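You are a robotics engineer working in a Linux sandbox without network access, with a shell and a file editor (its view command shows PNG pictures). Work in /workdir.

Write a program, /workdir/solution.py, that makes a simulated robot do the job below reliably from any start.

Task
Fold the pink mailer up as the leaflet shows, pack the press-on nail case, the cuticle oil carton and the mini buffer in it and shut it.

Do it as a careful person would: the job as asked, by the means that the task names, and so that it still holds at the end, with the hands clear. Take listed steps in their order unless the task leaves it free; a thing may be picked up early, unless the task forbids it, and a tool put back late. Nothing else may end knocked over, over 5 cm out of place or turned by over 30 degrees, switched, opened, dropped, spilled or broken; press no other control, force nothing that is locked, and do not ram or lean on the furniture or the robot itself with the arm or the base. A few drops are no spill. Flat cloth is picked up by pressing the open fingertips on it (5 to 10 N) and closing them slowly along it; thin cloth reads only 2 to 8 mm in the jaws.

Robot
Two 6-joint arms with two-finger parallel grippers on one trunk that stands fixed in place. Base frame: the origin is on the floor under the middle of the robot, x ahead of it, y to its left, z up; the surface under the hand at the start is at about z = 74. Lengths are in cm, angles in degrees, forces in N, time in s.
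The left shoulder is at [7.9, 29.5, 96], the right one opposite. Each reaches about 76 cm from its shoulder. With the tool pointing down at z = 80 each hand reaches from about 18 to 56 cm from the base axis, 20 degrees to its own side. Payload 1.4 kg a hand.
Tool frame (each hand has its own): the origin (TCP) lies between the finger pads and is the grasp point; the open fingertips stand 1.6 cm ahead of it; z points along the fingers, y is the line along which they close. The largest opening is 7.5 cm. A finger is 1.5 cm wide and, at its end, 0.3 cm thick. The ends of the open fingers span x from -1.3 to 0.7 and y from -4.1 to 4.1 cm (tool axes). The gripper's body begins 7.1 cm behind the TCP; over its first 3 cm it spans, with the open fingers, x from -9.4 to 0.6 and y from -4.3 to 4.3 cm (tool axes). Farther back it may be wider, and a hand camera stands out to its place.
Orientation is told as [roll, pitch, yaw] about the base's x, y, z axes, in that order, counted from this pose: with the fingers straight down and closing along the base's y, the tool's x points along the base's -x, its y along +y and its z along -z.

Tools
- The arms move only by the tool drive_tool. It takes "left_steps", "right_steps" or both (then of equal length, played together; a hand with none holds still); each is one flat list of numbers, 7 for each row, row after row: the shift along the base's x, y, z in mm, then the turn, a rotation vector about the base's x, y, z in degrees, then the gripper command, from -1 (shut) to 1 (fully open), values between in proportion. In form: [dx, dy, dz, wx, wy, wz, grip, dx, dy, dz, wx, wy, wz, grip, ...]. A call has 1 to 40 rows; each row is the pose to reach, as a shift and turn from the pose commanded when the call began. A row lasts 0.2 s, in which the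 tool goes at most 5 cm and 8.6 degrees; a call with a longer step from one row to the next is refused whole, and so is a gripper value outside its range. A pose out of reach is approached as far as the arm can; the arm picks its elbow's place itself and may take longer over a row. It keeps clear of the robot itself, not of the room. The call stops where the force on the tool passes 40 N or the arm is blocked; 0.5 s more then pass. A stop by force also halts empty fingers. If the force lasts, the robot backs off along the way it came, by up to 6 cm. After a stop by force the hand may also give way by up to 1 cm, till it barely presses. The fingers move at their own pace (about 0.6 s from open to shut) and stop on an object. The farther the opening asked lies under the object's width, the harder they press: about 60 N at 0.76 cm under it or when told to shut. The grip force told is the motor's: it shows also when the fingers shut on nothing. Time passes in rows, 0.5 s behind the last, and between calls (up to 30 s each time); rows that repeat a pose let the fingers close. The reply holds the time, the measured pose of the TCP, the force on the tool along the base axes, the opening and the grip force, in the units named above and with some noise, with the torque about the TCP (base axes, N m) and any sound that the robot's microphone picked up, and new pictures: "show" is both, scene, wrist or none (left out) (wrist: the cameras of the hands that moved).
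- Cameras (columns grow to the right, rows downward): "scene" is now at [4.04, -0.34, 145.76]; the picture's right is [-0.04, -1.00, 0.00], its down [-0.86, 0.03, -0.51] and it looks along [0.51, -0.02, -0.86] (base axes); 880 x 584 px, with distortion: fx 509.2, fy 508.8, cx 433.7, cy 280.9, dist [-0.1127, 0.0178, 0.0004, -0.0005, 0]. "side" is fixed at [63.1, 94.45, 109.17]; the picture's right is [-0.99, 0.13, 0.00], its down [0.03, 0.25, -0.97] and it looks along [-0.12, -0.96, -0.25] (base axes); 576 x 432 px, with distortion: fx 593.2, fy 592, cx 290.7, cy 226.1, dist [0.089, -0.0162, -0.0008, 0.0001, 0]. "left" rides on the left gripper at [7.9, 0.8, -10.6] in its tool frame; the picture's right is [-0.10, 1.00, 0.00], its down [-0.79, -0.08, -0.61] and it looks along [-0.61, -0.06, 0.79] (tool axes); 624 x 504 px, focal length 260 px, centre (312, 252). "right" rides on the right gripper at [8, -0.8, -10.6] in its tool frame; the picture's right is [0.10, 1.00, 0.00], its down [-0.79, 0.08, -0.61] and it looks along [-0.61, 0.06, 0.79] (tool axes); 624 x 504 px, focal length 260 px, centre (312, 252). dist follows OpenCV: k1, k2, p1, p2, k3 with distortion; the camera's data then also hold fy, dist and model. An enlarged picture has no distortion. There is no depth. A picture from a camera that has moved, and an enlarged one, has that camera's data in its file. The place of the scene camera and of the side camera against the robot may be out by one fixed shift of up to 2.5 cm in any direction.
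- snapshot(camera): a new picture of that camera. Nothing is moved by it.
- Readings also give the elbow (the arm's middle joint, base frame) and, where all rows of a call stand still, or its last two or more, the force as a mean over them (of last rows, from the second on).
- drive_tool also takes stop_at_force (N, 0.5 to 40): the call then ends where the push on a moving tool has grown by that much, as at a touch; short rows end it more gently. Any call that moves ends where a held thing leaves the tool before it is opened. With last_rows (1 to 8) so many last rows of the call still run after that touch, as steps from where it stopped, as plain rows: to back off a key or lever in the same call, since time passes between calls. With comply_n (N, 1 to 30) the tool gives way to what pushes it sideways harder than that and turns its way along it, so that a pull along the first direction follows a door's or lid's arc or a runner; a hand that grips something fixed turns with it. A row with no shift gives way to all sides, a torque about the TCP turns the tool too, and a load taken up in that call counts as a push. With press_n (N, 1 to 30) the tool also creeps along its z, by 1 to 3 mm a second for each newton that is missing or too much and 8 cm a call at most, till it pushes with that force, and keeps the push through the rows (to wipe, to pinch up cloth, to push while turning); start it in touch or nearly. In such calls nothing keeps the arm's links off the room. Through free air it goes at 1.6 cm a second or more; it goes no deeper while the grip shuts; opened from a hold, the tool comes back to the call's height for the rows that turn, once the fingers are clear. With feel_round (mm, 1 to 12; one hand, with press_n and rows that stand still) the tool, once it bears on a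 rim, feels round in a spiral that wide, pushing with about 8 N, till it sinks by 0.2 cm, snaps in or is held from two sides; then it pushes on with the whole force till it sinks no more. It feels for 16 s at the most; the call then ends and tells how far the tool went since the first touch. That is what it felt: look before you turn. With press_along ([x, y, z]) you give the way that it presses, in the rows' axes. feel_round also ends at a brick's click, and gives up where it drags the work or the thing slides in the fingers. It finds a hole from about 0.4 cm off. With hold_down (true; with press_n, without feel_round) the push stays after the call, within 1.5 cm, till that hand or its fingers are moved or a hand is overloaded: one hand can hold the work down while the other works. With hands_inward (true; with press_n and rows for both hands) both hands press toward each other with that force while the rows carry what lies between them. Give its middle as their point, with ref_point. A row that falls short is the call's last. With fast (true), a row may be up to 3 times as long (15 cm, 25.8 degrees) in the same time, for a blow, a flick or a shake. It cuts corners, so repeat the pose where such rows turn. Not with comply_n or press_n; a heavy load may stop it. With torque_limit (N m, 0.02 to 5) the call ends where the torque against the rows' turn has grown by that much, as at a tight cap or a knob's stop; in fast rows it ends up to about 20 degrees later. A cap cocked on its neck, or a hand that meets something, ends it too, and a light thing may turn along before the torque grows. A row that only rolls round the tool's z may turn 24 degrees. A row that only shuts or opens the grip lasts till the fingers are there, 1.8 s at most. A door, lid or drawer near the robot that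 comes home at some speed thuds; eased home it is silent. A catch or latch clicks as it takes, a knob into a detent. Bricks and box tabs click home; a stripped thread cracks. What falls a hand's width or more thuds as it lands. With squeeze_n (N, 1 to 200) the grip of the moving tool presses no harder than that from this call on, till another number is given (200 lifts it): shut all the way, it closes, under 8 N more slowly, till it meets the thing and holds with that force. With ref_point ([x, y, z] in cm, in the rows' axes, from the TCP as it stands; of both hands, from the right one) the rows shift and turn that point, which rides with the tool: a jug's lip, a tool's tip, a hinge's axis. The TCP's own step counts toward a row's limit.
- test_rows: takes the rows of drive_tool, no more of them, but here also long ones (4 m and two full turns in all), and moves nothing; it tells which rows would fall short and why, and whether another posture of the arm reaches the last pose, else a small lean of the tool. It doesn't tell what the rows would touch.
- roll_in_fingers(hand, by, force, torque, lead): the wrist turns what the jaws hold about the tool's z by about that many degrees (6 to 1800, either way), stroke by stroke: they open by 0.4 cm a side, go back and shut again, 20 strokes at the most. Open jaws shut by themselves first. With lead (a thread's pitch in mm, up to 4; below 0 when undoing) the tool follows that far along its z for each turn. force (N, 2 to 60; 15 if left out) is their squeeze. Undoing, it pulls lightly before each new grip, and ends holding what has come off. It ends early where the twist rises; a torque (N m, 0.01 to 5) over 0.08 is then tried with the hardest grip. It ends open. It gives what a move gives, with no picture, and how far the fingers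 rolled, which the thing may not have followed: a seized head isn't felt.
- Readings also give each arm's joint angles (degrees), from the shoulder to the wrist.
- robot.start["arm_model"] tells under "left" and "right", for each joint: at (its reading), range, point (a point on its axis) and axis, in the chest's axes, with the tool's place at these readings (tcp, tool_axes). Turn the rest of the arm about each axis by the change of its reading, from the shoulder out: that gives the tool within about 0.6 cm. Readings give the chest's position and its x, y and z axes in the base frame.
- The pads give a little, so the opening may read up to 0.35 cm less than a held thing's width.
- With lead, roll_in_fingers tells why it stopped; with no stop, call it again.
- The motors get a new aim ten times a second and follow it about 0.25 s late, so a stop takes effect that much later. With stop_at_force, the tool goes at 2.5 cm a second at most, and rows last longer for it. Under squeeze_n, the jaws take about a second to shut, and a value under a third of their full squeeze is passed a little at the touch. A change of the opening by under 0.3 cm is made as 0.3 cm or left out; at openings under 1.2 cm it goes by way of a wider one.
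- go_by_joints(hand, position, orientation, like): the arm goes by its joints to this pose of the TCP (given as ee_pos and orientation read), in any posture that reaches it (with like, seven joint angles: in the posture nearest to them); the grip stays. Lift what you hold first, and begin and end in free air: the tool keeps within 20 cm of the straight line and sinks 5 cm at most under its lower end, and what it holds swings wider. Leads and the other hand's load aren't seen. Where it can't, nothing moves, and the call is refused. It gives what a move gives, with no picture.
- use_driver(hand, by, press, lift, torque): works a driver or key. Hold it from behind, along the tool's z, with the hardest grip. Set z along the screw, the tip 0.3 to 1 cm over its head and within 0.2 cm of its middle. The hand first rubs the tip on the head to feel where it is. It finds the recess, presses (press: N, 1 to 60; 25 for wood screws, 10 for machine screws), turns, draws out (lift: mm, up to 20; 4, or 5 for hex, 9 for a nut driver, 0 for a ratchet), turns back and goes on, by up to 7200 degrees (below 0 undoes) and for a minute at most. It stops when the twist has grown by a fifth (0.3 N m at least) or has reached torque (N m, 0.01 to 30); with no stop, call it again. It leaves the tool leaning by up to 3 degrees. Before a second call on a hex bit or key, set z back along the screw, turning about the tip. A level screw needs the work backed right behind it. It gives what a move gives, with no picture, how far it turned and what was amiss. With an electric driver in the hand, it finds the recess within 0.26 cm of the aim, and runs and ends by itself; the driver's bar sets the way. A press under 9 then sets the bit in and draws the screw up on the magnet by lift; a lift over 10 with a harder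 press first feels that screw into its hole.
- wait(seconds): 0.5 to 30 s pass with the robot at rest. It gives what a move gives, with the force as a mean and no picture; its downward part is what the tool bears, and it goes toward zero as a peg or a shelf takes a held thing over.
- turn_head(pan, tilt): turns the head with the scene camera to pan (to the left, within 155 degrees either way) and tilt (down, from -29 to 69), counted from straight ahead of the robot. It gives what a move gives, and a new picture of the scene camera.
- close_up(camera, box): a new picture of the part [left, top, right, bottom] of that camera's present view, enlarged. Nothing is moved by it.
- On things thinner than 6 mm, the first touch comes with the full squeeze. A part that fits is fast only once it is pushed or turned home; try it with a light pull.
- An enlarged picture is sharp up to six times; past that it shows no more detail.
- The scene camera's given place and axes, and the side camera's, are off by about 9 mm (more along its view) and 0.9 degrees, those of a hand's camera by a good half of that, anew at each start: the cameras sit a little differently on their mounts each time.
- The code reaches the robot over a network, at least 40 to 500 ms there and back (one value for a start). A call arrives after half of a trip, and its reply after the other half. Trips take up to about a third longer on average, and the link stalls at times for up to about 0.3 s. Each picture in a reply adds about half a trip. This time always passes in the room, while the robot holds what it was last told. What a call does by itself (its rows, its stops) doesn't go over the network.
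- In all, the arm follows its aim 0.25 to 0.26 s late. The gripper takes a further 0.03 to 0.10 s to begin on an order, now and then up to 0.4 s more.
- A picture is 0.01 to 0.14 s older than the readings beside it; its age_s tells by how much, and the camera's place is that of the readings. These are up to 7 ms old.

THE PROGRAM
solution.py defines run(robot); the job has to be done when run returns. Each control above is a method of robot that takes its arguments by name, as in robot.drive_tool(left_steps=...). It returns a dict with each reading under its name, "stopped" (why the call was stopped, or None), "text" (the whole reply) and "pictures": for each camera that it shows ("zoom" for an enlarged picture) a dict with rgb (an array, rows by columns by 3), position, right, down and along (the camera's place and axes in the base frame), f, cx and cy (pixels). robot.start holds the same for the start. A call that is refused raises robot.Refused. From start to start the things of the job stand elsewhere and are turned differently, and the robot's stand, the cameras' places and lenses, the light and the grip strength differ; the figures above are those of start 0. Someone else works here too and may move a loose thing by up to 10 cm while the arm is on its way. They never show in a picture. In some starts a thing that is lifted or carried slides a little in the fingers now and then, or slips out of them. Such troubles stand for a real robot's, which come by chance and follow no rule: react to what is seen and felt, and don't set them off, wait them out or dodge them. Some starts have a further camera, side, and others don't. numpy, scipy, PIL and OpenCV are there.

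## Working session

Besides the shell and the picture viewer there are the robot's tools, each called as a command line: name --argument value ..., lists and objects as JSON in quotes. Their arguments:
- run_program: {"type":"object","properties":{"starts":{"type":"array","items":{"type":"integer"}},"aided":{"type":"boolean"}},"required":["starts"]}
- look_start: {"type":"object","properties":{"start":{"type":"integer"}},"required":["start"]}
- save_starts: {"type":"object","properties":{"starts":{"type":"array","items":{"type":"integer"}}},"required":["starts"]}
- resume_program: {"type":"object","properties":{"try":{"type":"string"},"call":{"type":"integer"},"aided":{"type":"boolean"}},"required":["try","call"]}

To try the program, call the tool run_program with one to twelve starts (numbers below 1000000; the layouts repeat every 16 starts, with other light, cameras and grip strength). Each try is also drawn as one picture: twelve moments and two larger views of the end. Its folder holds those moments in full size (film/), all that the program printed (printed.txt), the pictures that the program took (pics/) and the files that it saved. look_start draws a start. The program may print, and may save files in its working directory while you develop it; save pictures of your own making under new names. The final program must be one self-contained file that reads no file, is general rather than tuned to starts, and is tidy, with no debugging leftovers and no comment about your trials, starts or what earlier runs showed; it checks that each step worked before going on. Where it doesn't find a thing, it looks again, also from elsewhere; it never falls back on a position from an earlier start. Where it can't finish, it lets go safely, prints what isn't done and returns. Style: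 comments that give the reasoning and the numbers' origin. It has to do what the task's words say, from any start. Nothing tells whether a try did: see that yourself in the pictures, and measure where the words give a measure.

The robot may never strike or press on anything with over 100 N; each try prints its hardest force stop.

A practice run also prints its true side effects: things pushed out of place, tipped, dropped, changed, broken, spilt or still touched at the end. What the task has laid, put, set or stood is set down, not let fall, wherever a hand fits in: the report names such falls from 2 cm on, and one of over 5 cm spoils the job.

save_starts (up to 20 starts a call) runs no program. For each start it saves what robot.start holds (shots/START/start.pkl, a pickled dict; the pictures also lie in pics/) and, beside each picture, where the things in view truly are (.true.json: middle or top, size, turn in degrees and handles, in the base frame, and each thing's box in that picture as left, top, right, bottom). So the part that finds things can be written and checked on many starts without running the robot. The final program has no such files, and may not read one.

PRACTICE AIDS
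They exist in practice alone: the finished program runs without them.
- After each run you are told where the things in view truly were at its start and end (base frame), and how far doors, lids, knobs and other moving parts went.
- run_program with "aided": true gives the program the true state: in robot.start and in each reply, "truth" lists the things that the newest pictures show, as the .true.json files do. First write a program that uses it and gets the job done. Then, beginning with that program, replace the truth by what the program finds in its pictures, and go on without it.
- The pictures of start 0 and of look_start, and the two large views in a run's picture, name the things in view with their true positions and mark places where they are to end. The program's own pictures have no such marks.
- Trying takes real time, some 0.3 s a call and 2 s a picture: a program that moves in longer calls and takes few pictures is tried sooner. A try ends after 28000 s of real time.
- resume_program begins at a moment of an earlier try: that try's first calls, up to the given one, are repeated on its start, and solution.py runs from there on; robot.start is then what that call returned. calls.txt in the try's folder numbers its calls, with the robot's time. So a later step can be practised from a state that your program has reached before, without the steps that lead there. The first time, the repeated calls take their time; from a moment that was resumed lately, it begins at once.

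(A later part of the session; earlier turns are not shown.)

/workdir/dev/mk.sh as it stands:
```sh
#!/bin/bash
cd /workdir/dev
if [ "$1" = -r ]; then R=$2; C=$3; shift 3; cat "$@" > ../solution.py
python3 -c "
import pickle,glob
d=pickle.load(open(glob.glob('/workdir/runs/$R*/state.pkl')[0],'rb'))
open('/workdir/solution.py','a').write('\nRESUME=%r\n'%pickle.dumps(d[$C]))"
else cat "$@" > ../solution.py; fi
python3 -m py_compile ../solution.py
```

resume_program --try "066_start3" --call 47 --aided true

```text
start 3: the program ran to its end; ended at 171 s after 41 calls; force stops 0; side effects: nail mailer is still touched; picture: runs/067_start3/film.png
truly, at the start (base frame, cm): pink mailer middle [39.0, -27.4, 74.1], turned -127.0 degrees; press-on nail case middle [49.9, 13.0, 75.2], turned -179.0 degrees; pink mailer inside top [39.3, -27.7, 74.3], turned -127.0 degrees; cuticle oil carton middle [49.8, 20.2, 75.2], turned -179.0 degrees; mini buffer middle [49.7, 25.8, 75.2], turned -179.0 degrees; pink mailer left front ear middle [39.2, -12.4, 74.1], turned to -0.0 degrees (shut 90.0, open 0.0); pink mailer front wall middle [31.8, -21.9, 74.1], turned to 0.0 degrees (shut 90.0, open 0.0); pink mailer left outer wall middle [46.8, -17.1, 74.1], turned to -0.0 degrees (shut 90.0, open 0.0); pink mailer left wall top middle [49.0, -14.3, 74.1], turned to 0.0 degrees (shut 90.0, open 0.0); pink mailer right front ear middle [24.5, -31.6, 74.1], turned to -0.0 degrees (shut 90.0, open 0.0); pink mailer left inner wall middle [51.0, -11.6, 74.1], turned to 0.0 degrees (shut 90.0, open 0.0); pink mailer right outer wall middle [31.1, -37.8, 74.1], turned to -0.0 degrees (shut 90.0, open 0.0); pink mailer left back ear middle [53.4, -23.2, 74.1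], turned to 0.0 degrees (shut 90.0, open 0.0); pink mailer back wall middle [46.2, -32.9, 74.1], turned to -0.0 degrees (shut 90.0, open 0.0); pink mailer right wall top middle [29.0, -40.5, 74.1], turned to 0.0 degrees (shut 90.0, open 0.0); pink mailer right inner wall middle [26.9, -43.3, 74.1], turned to 0.0 degrees (shut 90.0, open 0.0)
truly, at the end (base frame, cm): pink mailer middle [37.1, -14.6, 74.1], turned -122.0 degrees; press-on nail case middle [49.9, 13.0, 75.2], turned -179.0 degrees; pink mailer inside top [37.4, -14.8, 74.3], turned -122.0 degrees; cuticle oil carton middle [49.8, 20.2, 75.2], turned -179.0 degrees; mini buffer middle [49.7, 25.8, 75.2], turned -179.0 degrees; pink mailer front wall middle [29.4, -9.8, 74.2], turned to 0.1 degrees (shut 90.0, open 0.0); pink mailer right lid wing middle [42.9, -29.6, 83.8], turned to 65.0 degrees (shut 90.0, open 0.0); pink mailer back wall middle [43.0, -18.2, 77.2], turned to 71.3 degrees (shut 90.0, open 0.0); pink mailer left outer wall middle [43.9, -3.5, 74.2], turned to 0.0 degrees (shut 90.0, open 0.0); pink mailer left front ear middle [35.9, 0.4, 74.2], turned to 0.0 degrees (shut 90.0, open 0.0); pink mailer right back ear middle [36.6, -28.5, 77.0], turned to -1.1 degrees (shut 90.0, open 0.0); pink mailer right outer wall middle [30.2, -25.6, 74.1], turned to 0.0 degrees (shut 90.0, open 0.0); pink mailer right front ear middle [23.1, -20.2, 74.2], turned to 0.0 degrees (shut 90.0, open 0.0); pink mailer left back ear middle [49.3, -7.9, 77.0], turned to -1.1 degrees (shut 90.0, open 0.0); pink mailer lid middle [48.5, -21.7, 81.7], turned to -55.2 degrees (shut 90.0, open 0.0); pink mailer left wall top middle [45.8, -0.6, 74.2], turned to -0.0 degrees (shut 90.0, open 0.0)
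truly, parts that move: pink mailer left front ear turns from 90 (shut) to 0 (open) degrees: -0 at the start, -0 to -0 on the way, 0 at the end; pink mailer front wall turns from 90 (shut) to 0 (open) degrees: 0 at the start, 0 to 0.1 on the way, 0.1 at the end; pink mailer left outer wall turns from 90 (shut) to 0 (open) degrees: -0 at the start, -0 to -0 on the way, 0 at the end; pink mailer left wall top turns from 90 (shut) to 0 (open) degrees: 0 at the start, 0 to 0 on the way, -0 at the end; pink mailer right front ear turns from 90 (shut) to 0 (open) degrees: -0 at the start, -0 to -0 on the way, 0 at the end; pink mailer left inner wall turns from 90 (shut) to 0 (open) degrees: 0 at the start, 0 to 0 on the way, -0 at the end; pink mailer right outer wall turns from 90 (shut) to 0 (open) degrees: -0 at the start, -0 to 0.1 on the way, 0 at the end; pink mailer left back ear turns from 90 (shut) to 0 (open) degrees: 0 at the start, -11.2 to 0.1 on the way, -1.1 at the end
  56 PLAN room 1.6 right spot[10.6 18.5] z[-0.2  0.6 -0.8] x[ 0.  -0.8 -0.6] | hold left spot[ 0. -2.] z[ 0.3  0.3 -0.9] x[-0.9  0.5 -0.1]
  57 look r q0.97 fix[-0.6 -0.7  0.4][-1. -7. -0.] wingR~61 [ 37.1 -14.6]-122 
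  62 pinched [ 37.1 -14.6]-122  r[ 9.8 18.   1.6] o0.19 F[-2.  5.  0.]
== MARK 62 pinched (54s)
    bac 20/15 lid -5/0 win 75/75 lag 0.0 ex 0 e[ 0.3  0.1 -1 ] F[-3  8 -5.]
    bac 40/35 lid -16/-10 win 80/81 lag 0.0 ex 0 e[ 0.5  0.4 -1.1] F[-2  9 -7.]
    bac 60/49 lid -34/-19 win 80/81 lag 0.0 ex 0 e[ 0.6  0.7 -1.2] F[-2 11 -7.]
    bac 80/69 lid -52/-37 win 80/81 lag 0.0 ex 0 e[ 0.7  0.8 -0.9] F[-3 12 -4.]
    bac 100/87 lid -69/-52 win 80/81 lag 0.0 ex 0 e[ 0.8  1  -0.5] F[ 0 11  1.]
    bac 120/122 lid -87/-87 win 80/81 lag 0.0 ex 0 e[ 1   0  -0.7] F[-1  6  4.]
    bac 140/137 lid -105/-100 win 80/80 lag 1.2 ex 1 e[ 1   0.5 -0.4] F[1 7 7.]
    bac 140/139 lid -105/-102 win 80/82 lag 1.1 ex 2 e[ 1   0.3 -0.5] F[6 4 7.]
    bac 140/140 lid -105/-103 win 80/84 lag 1.0 ex 2 e[ 0.9  0.2 -0.5] F[7 4 6.]
    bac 140/140 lid -105/-103 win 80/86 lag 1.0 ex 3 e[ 0.8  0.2 -0.4] F[8 6 4.]
  84 carried [ 37.1 -14.6]-122 back=140 lid=-103 bearR=-11 wingR=86 bearL=-11 r[10.2  5.   8.5] o0.19 F[8. 6. 4.] l[-0.8 -2.8 -0.1] o0.0 F[-1. -7. 28.]
  88 look r q0.78 fix[-0.7 -0.5  0.5][ 1. -8.  1.] back~73 lid~-57 wingR~63 [ 37.1 -14.6]-122 back=71 lid=-55 bearR=-1 wingR=65 bearL=-1
== MARK 88 back (110s)
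```

```bash
cd /workdir; ls src runs | head -120; wc -l src/*.py; cat src/mk.sh
```

```text
runs:
002_start4
003_start4
004_start4
005_start12
006_start12
007_start9
008_start12
009_start12
010_start12
011_start9
012_start9
013_start9
014_start9
015_start9
016_start9
017_start12
018_start12
019_start0
019_start1
019_start2
019_start3
019_start4
019_start5
019_start6
019_start7
020_start10
020_start11
020_start12
020_start13
020_start14
020_start15
020_start8
020_start9
021_start12
022_start12
023_start12
024_start12
025_start12
026_start12
027_start12
028_start12
029_start12
030_start13
031_start13
032_start13
033_start13
034_start12
035_start12
036_start12
037_start12
038_start12
039_start12
040_start12
041_start12
042_start3
042_start9
043_start3
044_start3
045_start3
046_start3
047_start3
048_start3
049_start3
050_start3
051_start3
052_start3
053_start3
054_start3
055_start3
056_start3
057_start3
058_start3
059_start3
060_start3
061_start3
062_start3
063_start3
064_start3
065_start3
066_start3
067_start3

src:
a_geo.py
b_arm.py
c_rig.py
d_model.py
e_see.py
f_plan.py
g_ways.py
h_job.py
i_fold.py
lib.py
mk.sh
t.py
x1.py
x2.py
z_debug.py
   84 src/a_geo.py
  102 src/b_arm.py
  126 src/c_rig.py
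  118 src/d_model.py
  173 src/e_see.py
  155 src/f_plan.py
  139 src/g_ways.py
   93 src/h_job.py
   98 src/i_fold.py
   10 src/lib.py
    8 src/t.py
    4 src/x1.py
   25 src/x2.py
   78 src/z_debug.py
 1213 total
#!/bin/bash
# mk.sh [-r RUN CALL] extra files...   (core files a_..p_ are always included)
cd /workdir/src
R=; if [ "$1" = -r ]; then R=$2; C=$3; shift 3; fi
cat [a-p]_*.py "$@" > ../solution.py
[ -n "$R" ] && python3 -c "
import pickle,glob
d=pickle.load(open(glob.glob('/workdir/runs/$R*/state.pkl')[0],'rb'))
open('/workdir/solution.py','a').write('\nRESUME=%r\n'%d[$C])"
python3 -m py_compile ../solution.py
```

```bash
cd /workdir/src; cat a_geo.py b_arm.py c_rig.py d_model.py
```

```text
from collections import namedtuple
from itertools import product

import cv2
import numpy as np
from scipy.optimize import least_squares
from scipy.spatial.transform import Rotation

# ---------------------------------------------------------------- geometry (cm, degrees, N)

TABLE = 74.0
UP, ZERO = np.array([0.0, 0.0, 1.0]), np.zeros(3)
HANDS = ('left', 'right')
OTHER = {'left': 'right', 'right': 'left'}


def vec(*a):
    return np.array(a[0] if len(a) == 1 else a, float)


def norm(v):
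    return np.linalg.norm(v, axis=-1)


def unit(v):
    return vec(v) / (norm(v)[..., None] + 1e-12)


def dot(a, b):
    return (a * b).sum(-1)


def cos(deg):
    return np.cos(np.radians(deg))


def sin(deg):
    return np.sin(np.radians(deg))


def atan2(y, x):
    return np.degrees(np.arctan2(y, x))


def wrap(deg, period=360):
    return (deg + period / 2) % period - period / 2


def spin(w):
    """The rotation matrix of a rotation vector."""
    return Rotation.from_rotvec(w, degrees=True).as_matrix()


def rot(axis, deg):
    return spin(unit(axis) * deg)


def rotvec(R):
    return Rotation.from_matrix(R).as_rotvec(degrees=True)


def axes(z, x):
    """Tool axes with the fingers along z and the camera's side as near to x as can be."""
    z = unit(z)
    x = unit(x - z * dot(x, z)[..., None])
    return np.stack([x, np.cross(z, x), z], -1)


def project(cam, P):
    P = np.atleast_2d(P) - cam['position']
    depth = P @ cam['along']
    x, y = P @ cam['right'] / depth, P @ cam['down'] / depth
    if 'dist' in cam:
        k1, k2, p1, p2, k3 = cam['dist']
        r = x * x + y * y
        k = 1 + k1 * r + k2 * r * r + k3 * r ** 3
        x, y = x * k + 2 * p1 * x * y + p2 * (r + 2 * x * x), y * k + p1 * (r + 2 * y * y) + 2 * p2 * x * y
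    return np.stack([cam['f'] * x + cam['cx'], cam.get('fy', cam['f']) * y + cam['cy']], -1)


class Failed(Exception):
    """A step did not work; the text says which."""


# ---------------------------------------------------------------- the arms

# Link lengths and joint ranges as robot.start['arm_model'] gives them; the left arm mirrors the right.
MIRROR = {'right': 1, 'left': -1}
FOOT = {'right': vec(6, -30, 96), 'left': vec(6, 30, 96)}
UPPER_ARM, FOREARM, FOREARM_BEND, WRIST = 26.4, 25.22, 13.76, 7.39
TCP_FROM_WRIST = vec(4.39, 0, 16.63)
RANGES = vec([(-148, 173), (-88, 118), (2, 175), (-88, 88), (2, 178), (-118, 118)])
STIFFNESS = vec(75, 75, 78, 12, 13, 12)  # N m a radian: the joints' torque over their lag while the hand presses
TIP = 1.6
WIDE = 7.5


def arm_plane(azimuth):
    """The way out from the shoulder, and the way across the arm's plane."""
    out = np.stack([cos(azimuth), sin(azimuth), 0 * azimuth], -1)
    return out, np.cross(UP, out)


def dipped(out, deg):
    return out * cos(deg)[..., None] - UP * sin(deg)[..., None]


def ik(hand, P, R):
    """Joint angles for TCP poses, the degrees left to the nearest limit, and shoulder, elbow and wrist joints."""
    wrist = P - R @ TCP_FROM_WRIST
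    azimuth = atan2(wrist[..., 1] - FOOT[hand][1], wrist[..., 0] - FOOT[hand][0])
    out, across = arm_plane(azimuth)
    x, z = R[..., 0], R[..., 2]
    pitch = atan2(-z[..., 2], dot(z, out))
    swing = np.degrees(np.arcsin(np.clip(dot(z, across), -1, 1)))
    shoulder, knuckle = FOOT[hand] + 2 * out, wrist - WRIST * dipped(out, pitch)
    span = norm(knuckle - shoulder)

    def angle_between(a, b, opposite):
        return np.degrees(np.arccos(np.clip((a * a + b * b - opposite ** 2) / (2 * a * b), -1, 1)))
    q2 = 90 - atan2((knuckle - shoulder)[..., 2], dot(knuckle - shoulder, out)) - angle_between(UPPER_ARM, span, FOREARM)
    q3 = 180 - angle_between(UPPER_ARM, FOREARM, span) + FOREARM_BEND
    x0, m = -dipped(out, pitch - 90), MIRROR[hand]
    q = np.stack([m * azimuth, q2, q3, pitch - q2 - q3 + 90, 90 - m * swing, m * atan2(dot(np.cross(x0, x), z), dot(x0, x))], -1)
    # A straight elbow is a limit too: a centimetre of reach left counts as 8 degrees.
    margin = np.minimum(np.minimum(q - RANGES[:, 0], RANGES[:, 1] - q).min(-1), 8 * (UPPER_ARM + FOREARM - span))
    return q, margin, (shoulder, shoulder + UPPER_ARM * dipped(out, q2 - 90), knuckle, wrist)


def fk(hand, q):
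    m = MIRROR[hand]
    out, across = arm_plane(m * q[..., 0])
    forearm = q[..., 1] + q[..., 2] - 90
    pitch, swing, roll = forearm + q[..., 3], (m * (90 - q[..., 4]))[..., None], m * q[..., 5:]
    wrist = (FOOT[hand] + 2 * out + UPPER_ARM * dipped(out, q[..., 1] - 90)
             + FOREARM * dipped(out, forearm - FOREARM_BEND) + WRIST * dipped(out, pitch))
    z, x0 = dipped(out, pitch) * cos(swing) + across * sin(swing), -dipped(out, pitch - 90)
    R = axes(z, x0 * cos(roll) + np.cross(z, x0) * sin(roll))
    return wrist + R @ TCP_FROM_WRIST, R


def give(hand, q, push):
    """By how many degrees the joints yield when the fingertips push with a force."""
    P, R = fk(hand, q[..., None, :] + 0.1 * np.eye(7, 6))
    tips = P + TIP * R[..., 2]
    levers = (tips[..., :6, :] - tips[..., 6:, :]) / 100 / np.radians(0.1)
    return np.degrees(dot(levers, push[..., None, :]) / STIFFNESS)


def hand_balls():
    """Balls that fill a hand, as the pictures show it: x, y, z, radius, and the side to which each opens."""
    # A finger is a plate that widens at 45 degrees away from the camera, toward its 'heel', and thickens to 2.4 cm.
    levels = [(1.35, .3, -.4, 2), (0.2, .55, -1.7, 2), (-1.1, .75, -2.9, 3), (-2.4, 1.2, -4, 4), (-3.7, 1.7, -5, 4), (-5.2, 2.3, -8.6, 6)]
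    balls = [(x, s * t / 2, z, t / 2, s) for z, t, heel, n in levels for x in np.linspace(.6 - t / 2, heel, n) for s in (-1, 1)]
    fingers = len(balls)
    balls += [(x, y, -7.5, 1.4, 0) for x in (-.7, -3.3, -5.9, -8.5) for y in (-3, -1, 1, 3)]
    balls += [(-4.4, 0, z, 3, 0) for z in (-10.5, -13, -15.5, -18)]
    balls += [(8.5, 0, -12, 2.3, 0), (5, 0, -12.4, .9, 0), (3, 0, -12.4, .9, 0), (1, 0, -12.4, .9, 0)]
    return vec(balls), fingers


BALLS, FINGER_BALLS = hand_balls()
END_BALLS = 8


def body(hand, P, R, opening):
    """Middles and radii of balls that fill hand and arm, and the degrees left to the joints' limits."""
    _, margin, (shoulder, elbow, knuckle, wrist) = ik(hand, P, R)
    local = BALLS[:, :3] + (np.asarray(opening)[..., None] * BALLS[:, 4] / 2)[..., None] * vec(0, 1, 0)
    back = unit(np.cross(wrist - knuckle, np.cross(UP, wrist - FOOT[hand])))
    arm = [wrist + 5.5 * back, knuckle + 4 * back] + [knuckle + (elbow - knuckle) * k for k in np.linspace(0, 1, 6)]
    arm.append((shoulder + elbow) / 2)
    X = np.concatenate([P[..., None, :] + local @ np.swapaxes(R, -1, -2), np.stack(arm, -2)], -2)
    return X, np.r_[BALLS[:, 3], 3.4, 3.4, 4.2, 4.2, 4.4, 4.6, 5, 5.5, 5.5], margin


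def fingertip(R, opening, toward):
    """From the TCP to the end of the gripping face of the finger that is farther toward a direction."""
    return R[..., 2] * TIP + R[..., 1] * (np.sign(dot(R[..., 1], toward)) * opening / 2)[..., None]


def corner_drop(R):
    """How far the lower corner of a leaning finger's 1.2 cm wide end lies under its middle."""
    return 0.6 * np.abs(R[..., 2, 0])[..., None] * UP


# ---------------------------------------------------------------- moving

# Friction stops each joint this far short of its aim (read off aim and arrival in free moves, less a sixth).
SLACK = vec(0.28, 1.15, 0.85, 1.1, 1.0, 0.9)
# A pose to reach (None keeps the last), the force of the fingertips there, and the mailer as it then is.
Step = namedtuple('Step', 'p R jaws push mailer', defaults=(None, None, None, ZERO, None))


class Hand:
    """What is known of one hand. Poses are true ones: readings put right by what its camera last saw."""

    def __init__(self, name, reading):
        self.name = name
        self.shift, self.turn = np.zeros(3), np.eye(3)
        self.mounts = []
        self.holding = None
        self.read(reading)
        self.jaws = self.opening
        self.resume()

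    def read(self, reading):
        turned = Rotation.from_euler('xyz', reading[self.name + '_orientation'], degrees=True).as_matrix()
        self.raw = vec(reading[self.name + '_ee_pos']), turned @ np.diag([-1.0, 1.0, -1.0])
        self.opening = reading[self.name + '_opening']
        self.force = vec(reading[self.name + '_ft_force'])

    def resume(self):
        """After a stop the robot's aim is where the hand is."""
        self.joints, self.heading, self.push = ik(self.name, *self.raw)[0], np.zeros(6), ZERO

    @property
    def pose(self):
        return self.raw[0] + self.shift, self.turn @ self.raw[1]

    @property
    def aim(self):
        p, R = fk(self.name, self.joints)
        return p + self.shift, self.turn @ R

    def command(self, p, R, push):
        q = ik(self.name, p - self.shift, self.turn.T @ R)[0]
        self.heading = np.clip(self.heading + (q - self.joints) / 0.15, -1, 1)
        self.joints, self.push = q, push
        return self.commanded()

    def commanded(self):
        """Each joint is led by its slack and by what it yields to the push, so that the hand keeps its pose."""
        return fk(self.name, self.joints + SLACK * self.heading + give(self.name, self.joints, self.push))


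class Rig:
    """The robot's calls, and the newest readings."""

    def __init__(self, robot):
        self.robot = robot
        self.hands = {name: Hand(name, robot.start) for name in HANDS}
        self.reply = robot.start

    def call(self, name, **args):
        self.reply = getattr(self.robot, name)(**args)
        for hand in self.hands.values():
            if hand.name + '_ee_pos' in self.reply:
                hand.read(self.reply)
        return self.reply

    def picture(self, camera):
        return self.call('snapshot', camera=camera)['pictures'][camera]

    def move(self, name, steps, stride=2.5, rest=0, **options):
        """Drive through steps, by stride cm a row at most; 3.5 N of push are a centimetre. True if nothing stopped the hand."""
        hand = self.hands[name]
        rows = [(*hand.commanded(), 0)]
        for step in steps:
            (p, R), push = hand.aim, hand.push
            shift, turn = (ZERO if step.p is None else step.p - p), (ZERO if step.R is None else rotvec(step.R @ R.T))
            hand.jaws = hand.jaws if step.jaws is None else step.jaws
            n = int(max(norm(shift + (step.push - push) / 3.5) / stride, norm(turn) / 7) - 1e-3) + 1
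            for k in np.arange(1, n + 1) / n:
                (a, Ra, _), (b, Rb) = rows[-1], hand.command(p + shift * k, spin(turn * k) @ R, push + (step.push - push) * k)
                w = rotvec(Rb @ Ra.T)
                parts = int(max(norm(b - a) / 4.9, norm(w) / 8.5)) + 1
                rows += [(a + (b - a) * j, spin(w * j) @ Ra, hand.jaws) for j in np.arange(1, parts + 1) / parts]
        rows += rows[-1:] * rest
        for first in range(0, len(rows) - 1, 40):
            p0, R0, _ = rows[first]
            numbers = [float(v) for p, R, jaws in rows[first + 1:first + 41]
                       for v in (*(10 * (p - p0)), *rotvec(R @ R0.T), np.clip(2 * jaws / WIDE - 1, -1, 1))]
            reply = self.call('drive_tool', **{name + '_steps': numbers}, **options)
            if reply['stopped'] or 'out of reach' in reply['text']:
                hand.resume()
                return False
        return True

    def go(self, name, p=None, R=None, jaws=None, push=ZERO, **options):
        return self.move(name, [Step(p, R, jaws, push)], **options)

    def follow(self, name, steps, within=0.3, most=6):
        """Work along a path against a load that is only roughly known: what the hand lacks at a step is added to its aim."""
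        hand, lead = self.hands[name], np.zeros(3)
        for step in steps:
            for _ in range(4):
                if not self.move(name, [step._replace(p=step.p + lead)], stride=1.2):
                    return False
                error = step.p - hand.pose[0]
                lead += 0.7 * error
                self.trace(name, step, norm(error), norm(lead))
                if norm(lead) > most:
                    return False
                if norm(error) < (within if step is steps[-1] else 1.0):
                    break
        return True

    def trace(self, *a):
        pass

    def settle(self, name, step, within=0.2, tries=2):
        """Add what the hand still lacks of a pose to its aim."""
        hand = self.hands[name]
        for _ in range(tries):
            p, R = hand.pose
            error = rotvec(step.R @ R.T)
            if norm(step.p - p) < within and norm(error) < 2.5:
                break
            self.go(name, hand.aim[0] + 0.9 * (step.p - p), spin(0.7 * error) @ hand.aim[1], push=hand.push)


# ---------------------------------------------------------------- the mailer

CARD = 0.3


def blank():
    """Panel -> (parent, a point of its crease, the way out from it, outline), measured on the flat blank.

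    u runs to the right and v to the back, from the middle of the base.
    """
    def box(u0, u1, v0, v1):
        return [(u0, v0), (u1, v0), (u1, v1), (u0, v1)]
    tuck = [(-8.17, 23.6), (8.17, 23.6), (8.17, 27.5), (6.4, 29.3), (-6.4, 29.3), (-8.17, 27.5)]
    ear = [(9.5, 6.1), (14.95, 6.1), (14.95, 10.3), (12.35, 11.75), (9.5, 11.75)]
    wing = [(8.73 + 5.27 * k, 12.4 + 5.0 * k ** 1.8) for k in np.linspace(0, 1, 6)] + [(14, 21.1), (8.73, 23)]
    inner = [(16.82, -5.6), (22.85, -5.3), (22.85, 5.3), (16.82, 5.6)]
    panels = {'base': (None, (0, 0), (1, 0), box(-9.82, 9.82, -5.9, 5.9)),
              'front': ('base', (0, -5.9), (0, -1), box(-9.48, 9.48, -12.2, -5.9)),
              'back': ('base', (0, 5.9), (0, 1), box(-9.48, 9.48, 5.9, 12.2)),
              'lid': ('back', (0, 12.2), (0, 1), box(-8.73, 8.73, 12.2, 23.6)),
              'tuck': ('lid', (0, 23.6), (0, 1), tuck)}
    for side, s in (('R', 1), ('L', -1)):
        for name, parent, crease, outline in (('fear', 'front', 9.5, [(u, -v) for u, v in ear]), ('bear', 'back', 9.5, ear),
                                              ('wing', 'lid', 8.73, wing), ('outer', 'base', 9.82, box(9.82, 16.12, -5.9, 5.9)),
                                              ('top', 'outer' + side, 16.12, box(16.12, 16.82, -5.6, 5.6)),
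                                              ('inner', 'top' + side, 16.82, inner)):
            panels[name + side] = parent, (s * crease, 0), (s, 0), [(s * u, v) for u, v in outline]
    return panels


def half_planes(outline):
    """Inward normals and offsets of a convex outline's sides."""
    P = vec(outline)
    N = unit((np.roll(P, -1, 0) - P)[:, ::-1] * (-1, 1))
    N *= np.sign(dot(P.mean(0) - P, N))[:, None]
    return N.T, dot(P, N)


PANELS = blank()
SIDES = {name: half_planes(panel[3]) for name, panel in PANELS.items()}
SIGN = {'R': 1, 'L': -1}


def springs_back_to(bend):
    """The angle at which a crease rests after it was bent this far (a line through measured pairs)."""
    return 0.62 * max(bend - 14, 0)


def bend_for(rest):
    return rest / 0.62 + 14


def crease_torque(length, bend, rest=0):
    """N cm that hold a crease of this length at an angle: elastic near its rest, and softer where it yields."""
    return 0.028 * length * min(bend - rest, bend - springs_back_to(bend))


class Mailer:
    """The middle and turn of the base, and the angle of every crease."""

    def __init__(self, centre, yaw, **angles):
        self.centre, self.yaw = vec(centre[0], centre[1], TABLE), yaw
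        self.angle = {name: angles.get(name, 0.0) for name in PANELS}
        self.R = rot(UP, yaw)
        self.u, self.v = self.R[:, 0], self.R[:, 1]
        self.frames = {'base': (self.R, self.centre + UP * CARD / 2)}

    def but(self, **angles):
        return Mailer(self.centre, self.yaw, **{**self.angle, **angles})

    def moved(self, centre, yaw):
        return Mailer(centre, yaw, **self.angle)

    def at(self, u, v, z=0.0):
        return self.centre + self.R @ vec(u, v, z)

    def local(self, p):
        return (p - self.centre) @ self.R

    def frame(self, name):
        """Turn and shift that take a panel from the flat blank to where it is."""
        if name not in self.frames:
            parent, crease, out, _ = PANELS[name]
            R, t = self.frame(parent)
            Q = R @ rot((out[1], -out[0], 0), self.angle[name])
            self.frames[name] = Q, t + (R - Q) @ vec(*crease, 0)
        return self.frames[name]

    def on(self, name, uv, over=0.0):
        """Where points of the blank are, so far over the middle of the card."""
        R, t = self.frame(name)
        return t + vec(uv) @ R[:, :2].T + over * R[:, 2]

    def across(self, name):
        """The way from a panel's crease to its free edge, and the way that it faces."""
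        R = self.frame(name)[0]
        return R @ vec(*PANELS[name][2], 0), R[:, 2]

    def crease(self, name):
        """A point of a panel's crease, the way out from it on the flat, and the way that the panel first rises."""
        parent, point, out, _ = PANELS[name]
        R = self.frame(parent)[0]
        return self.on(parent, point), R @ vec(*out, 0), R[:, 2]

    def outline(self, name):
        return self.on(name, PANELS[name][3])

    def beside(self, name, X):
        """How far points lie outside a panel's outline (below 0: inside), and how far over its middle."""
        R, t = self.frame(name)
        L, (N, offset) = (X - t) @ R, SIDES[name]
        return (offset - L[..., :2] @ N).max(-1), L[..., 2]

    def gap(self, name, X):
        outside, over = self.beside(name, X)
        return np.hypot(np.maximum(outside, 0), over) - CARD / 2
```

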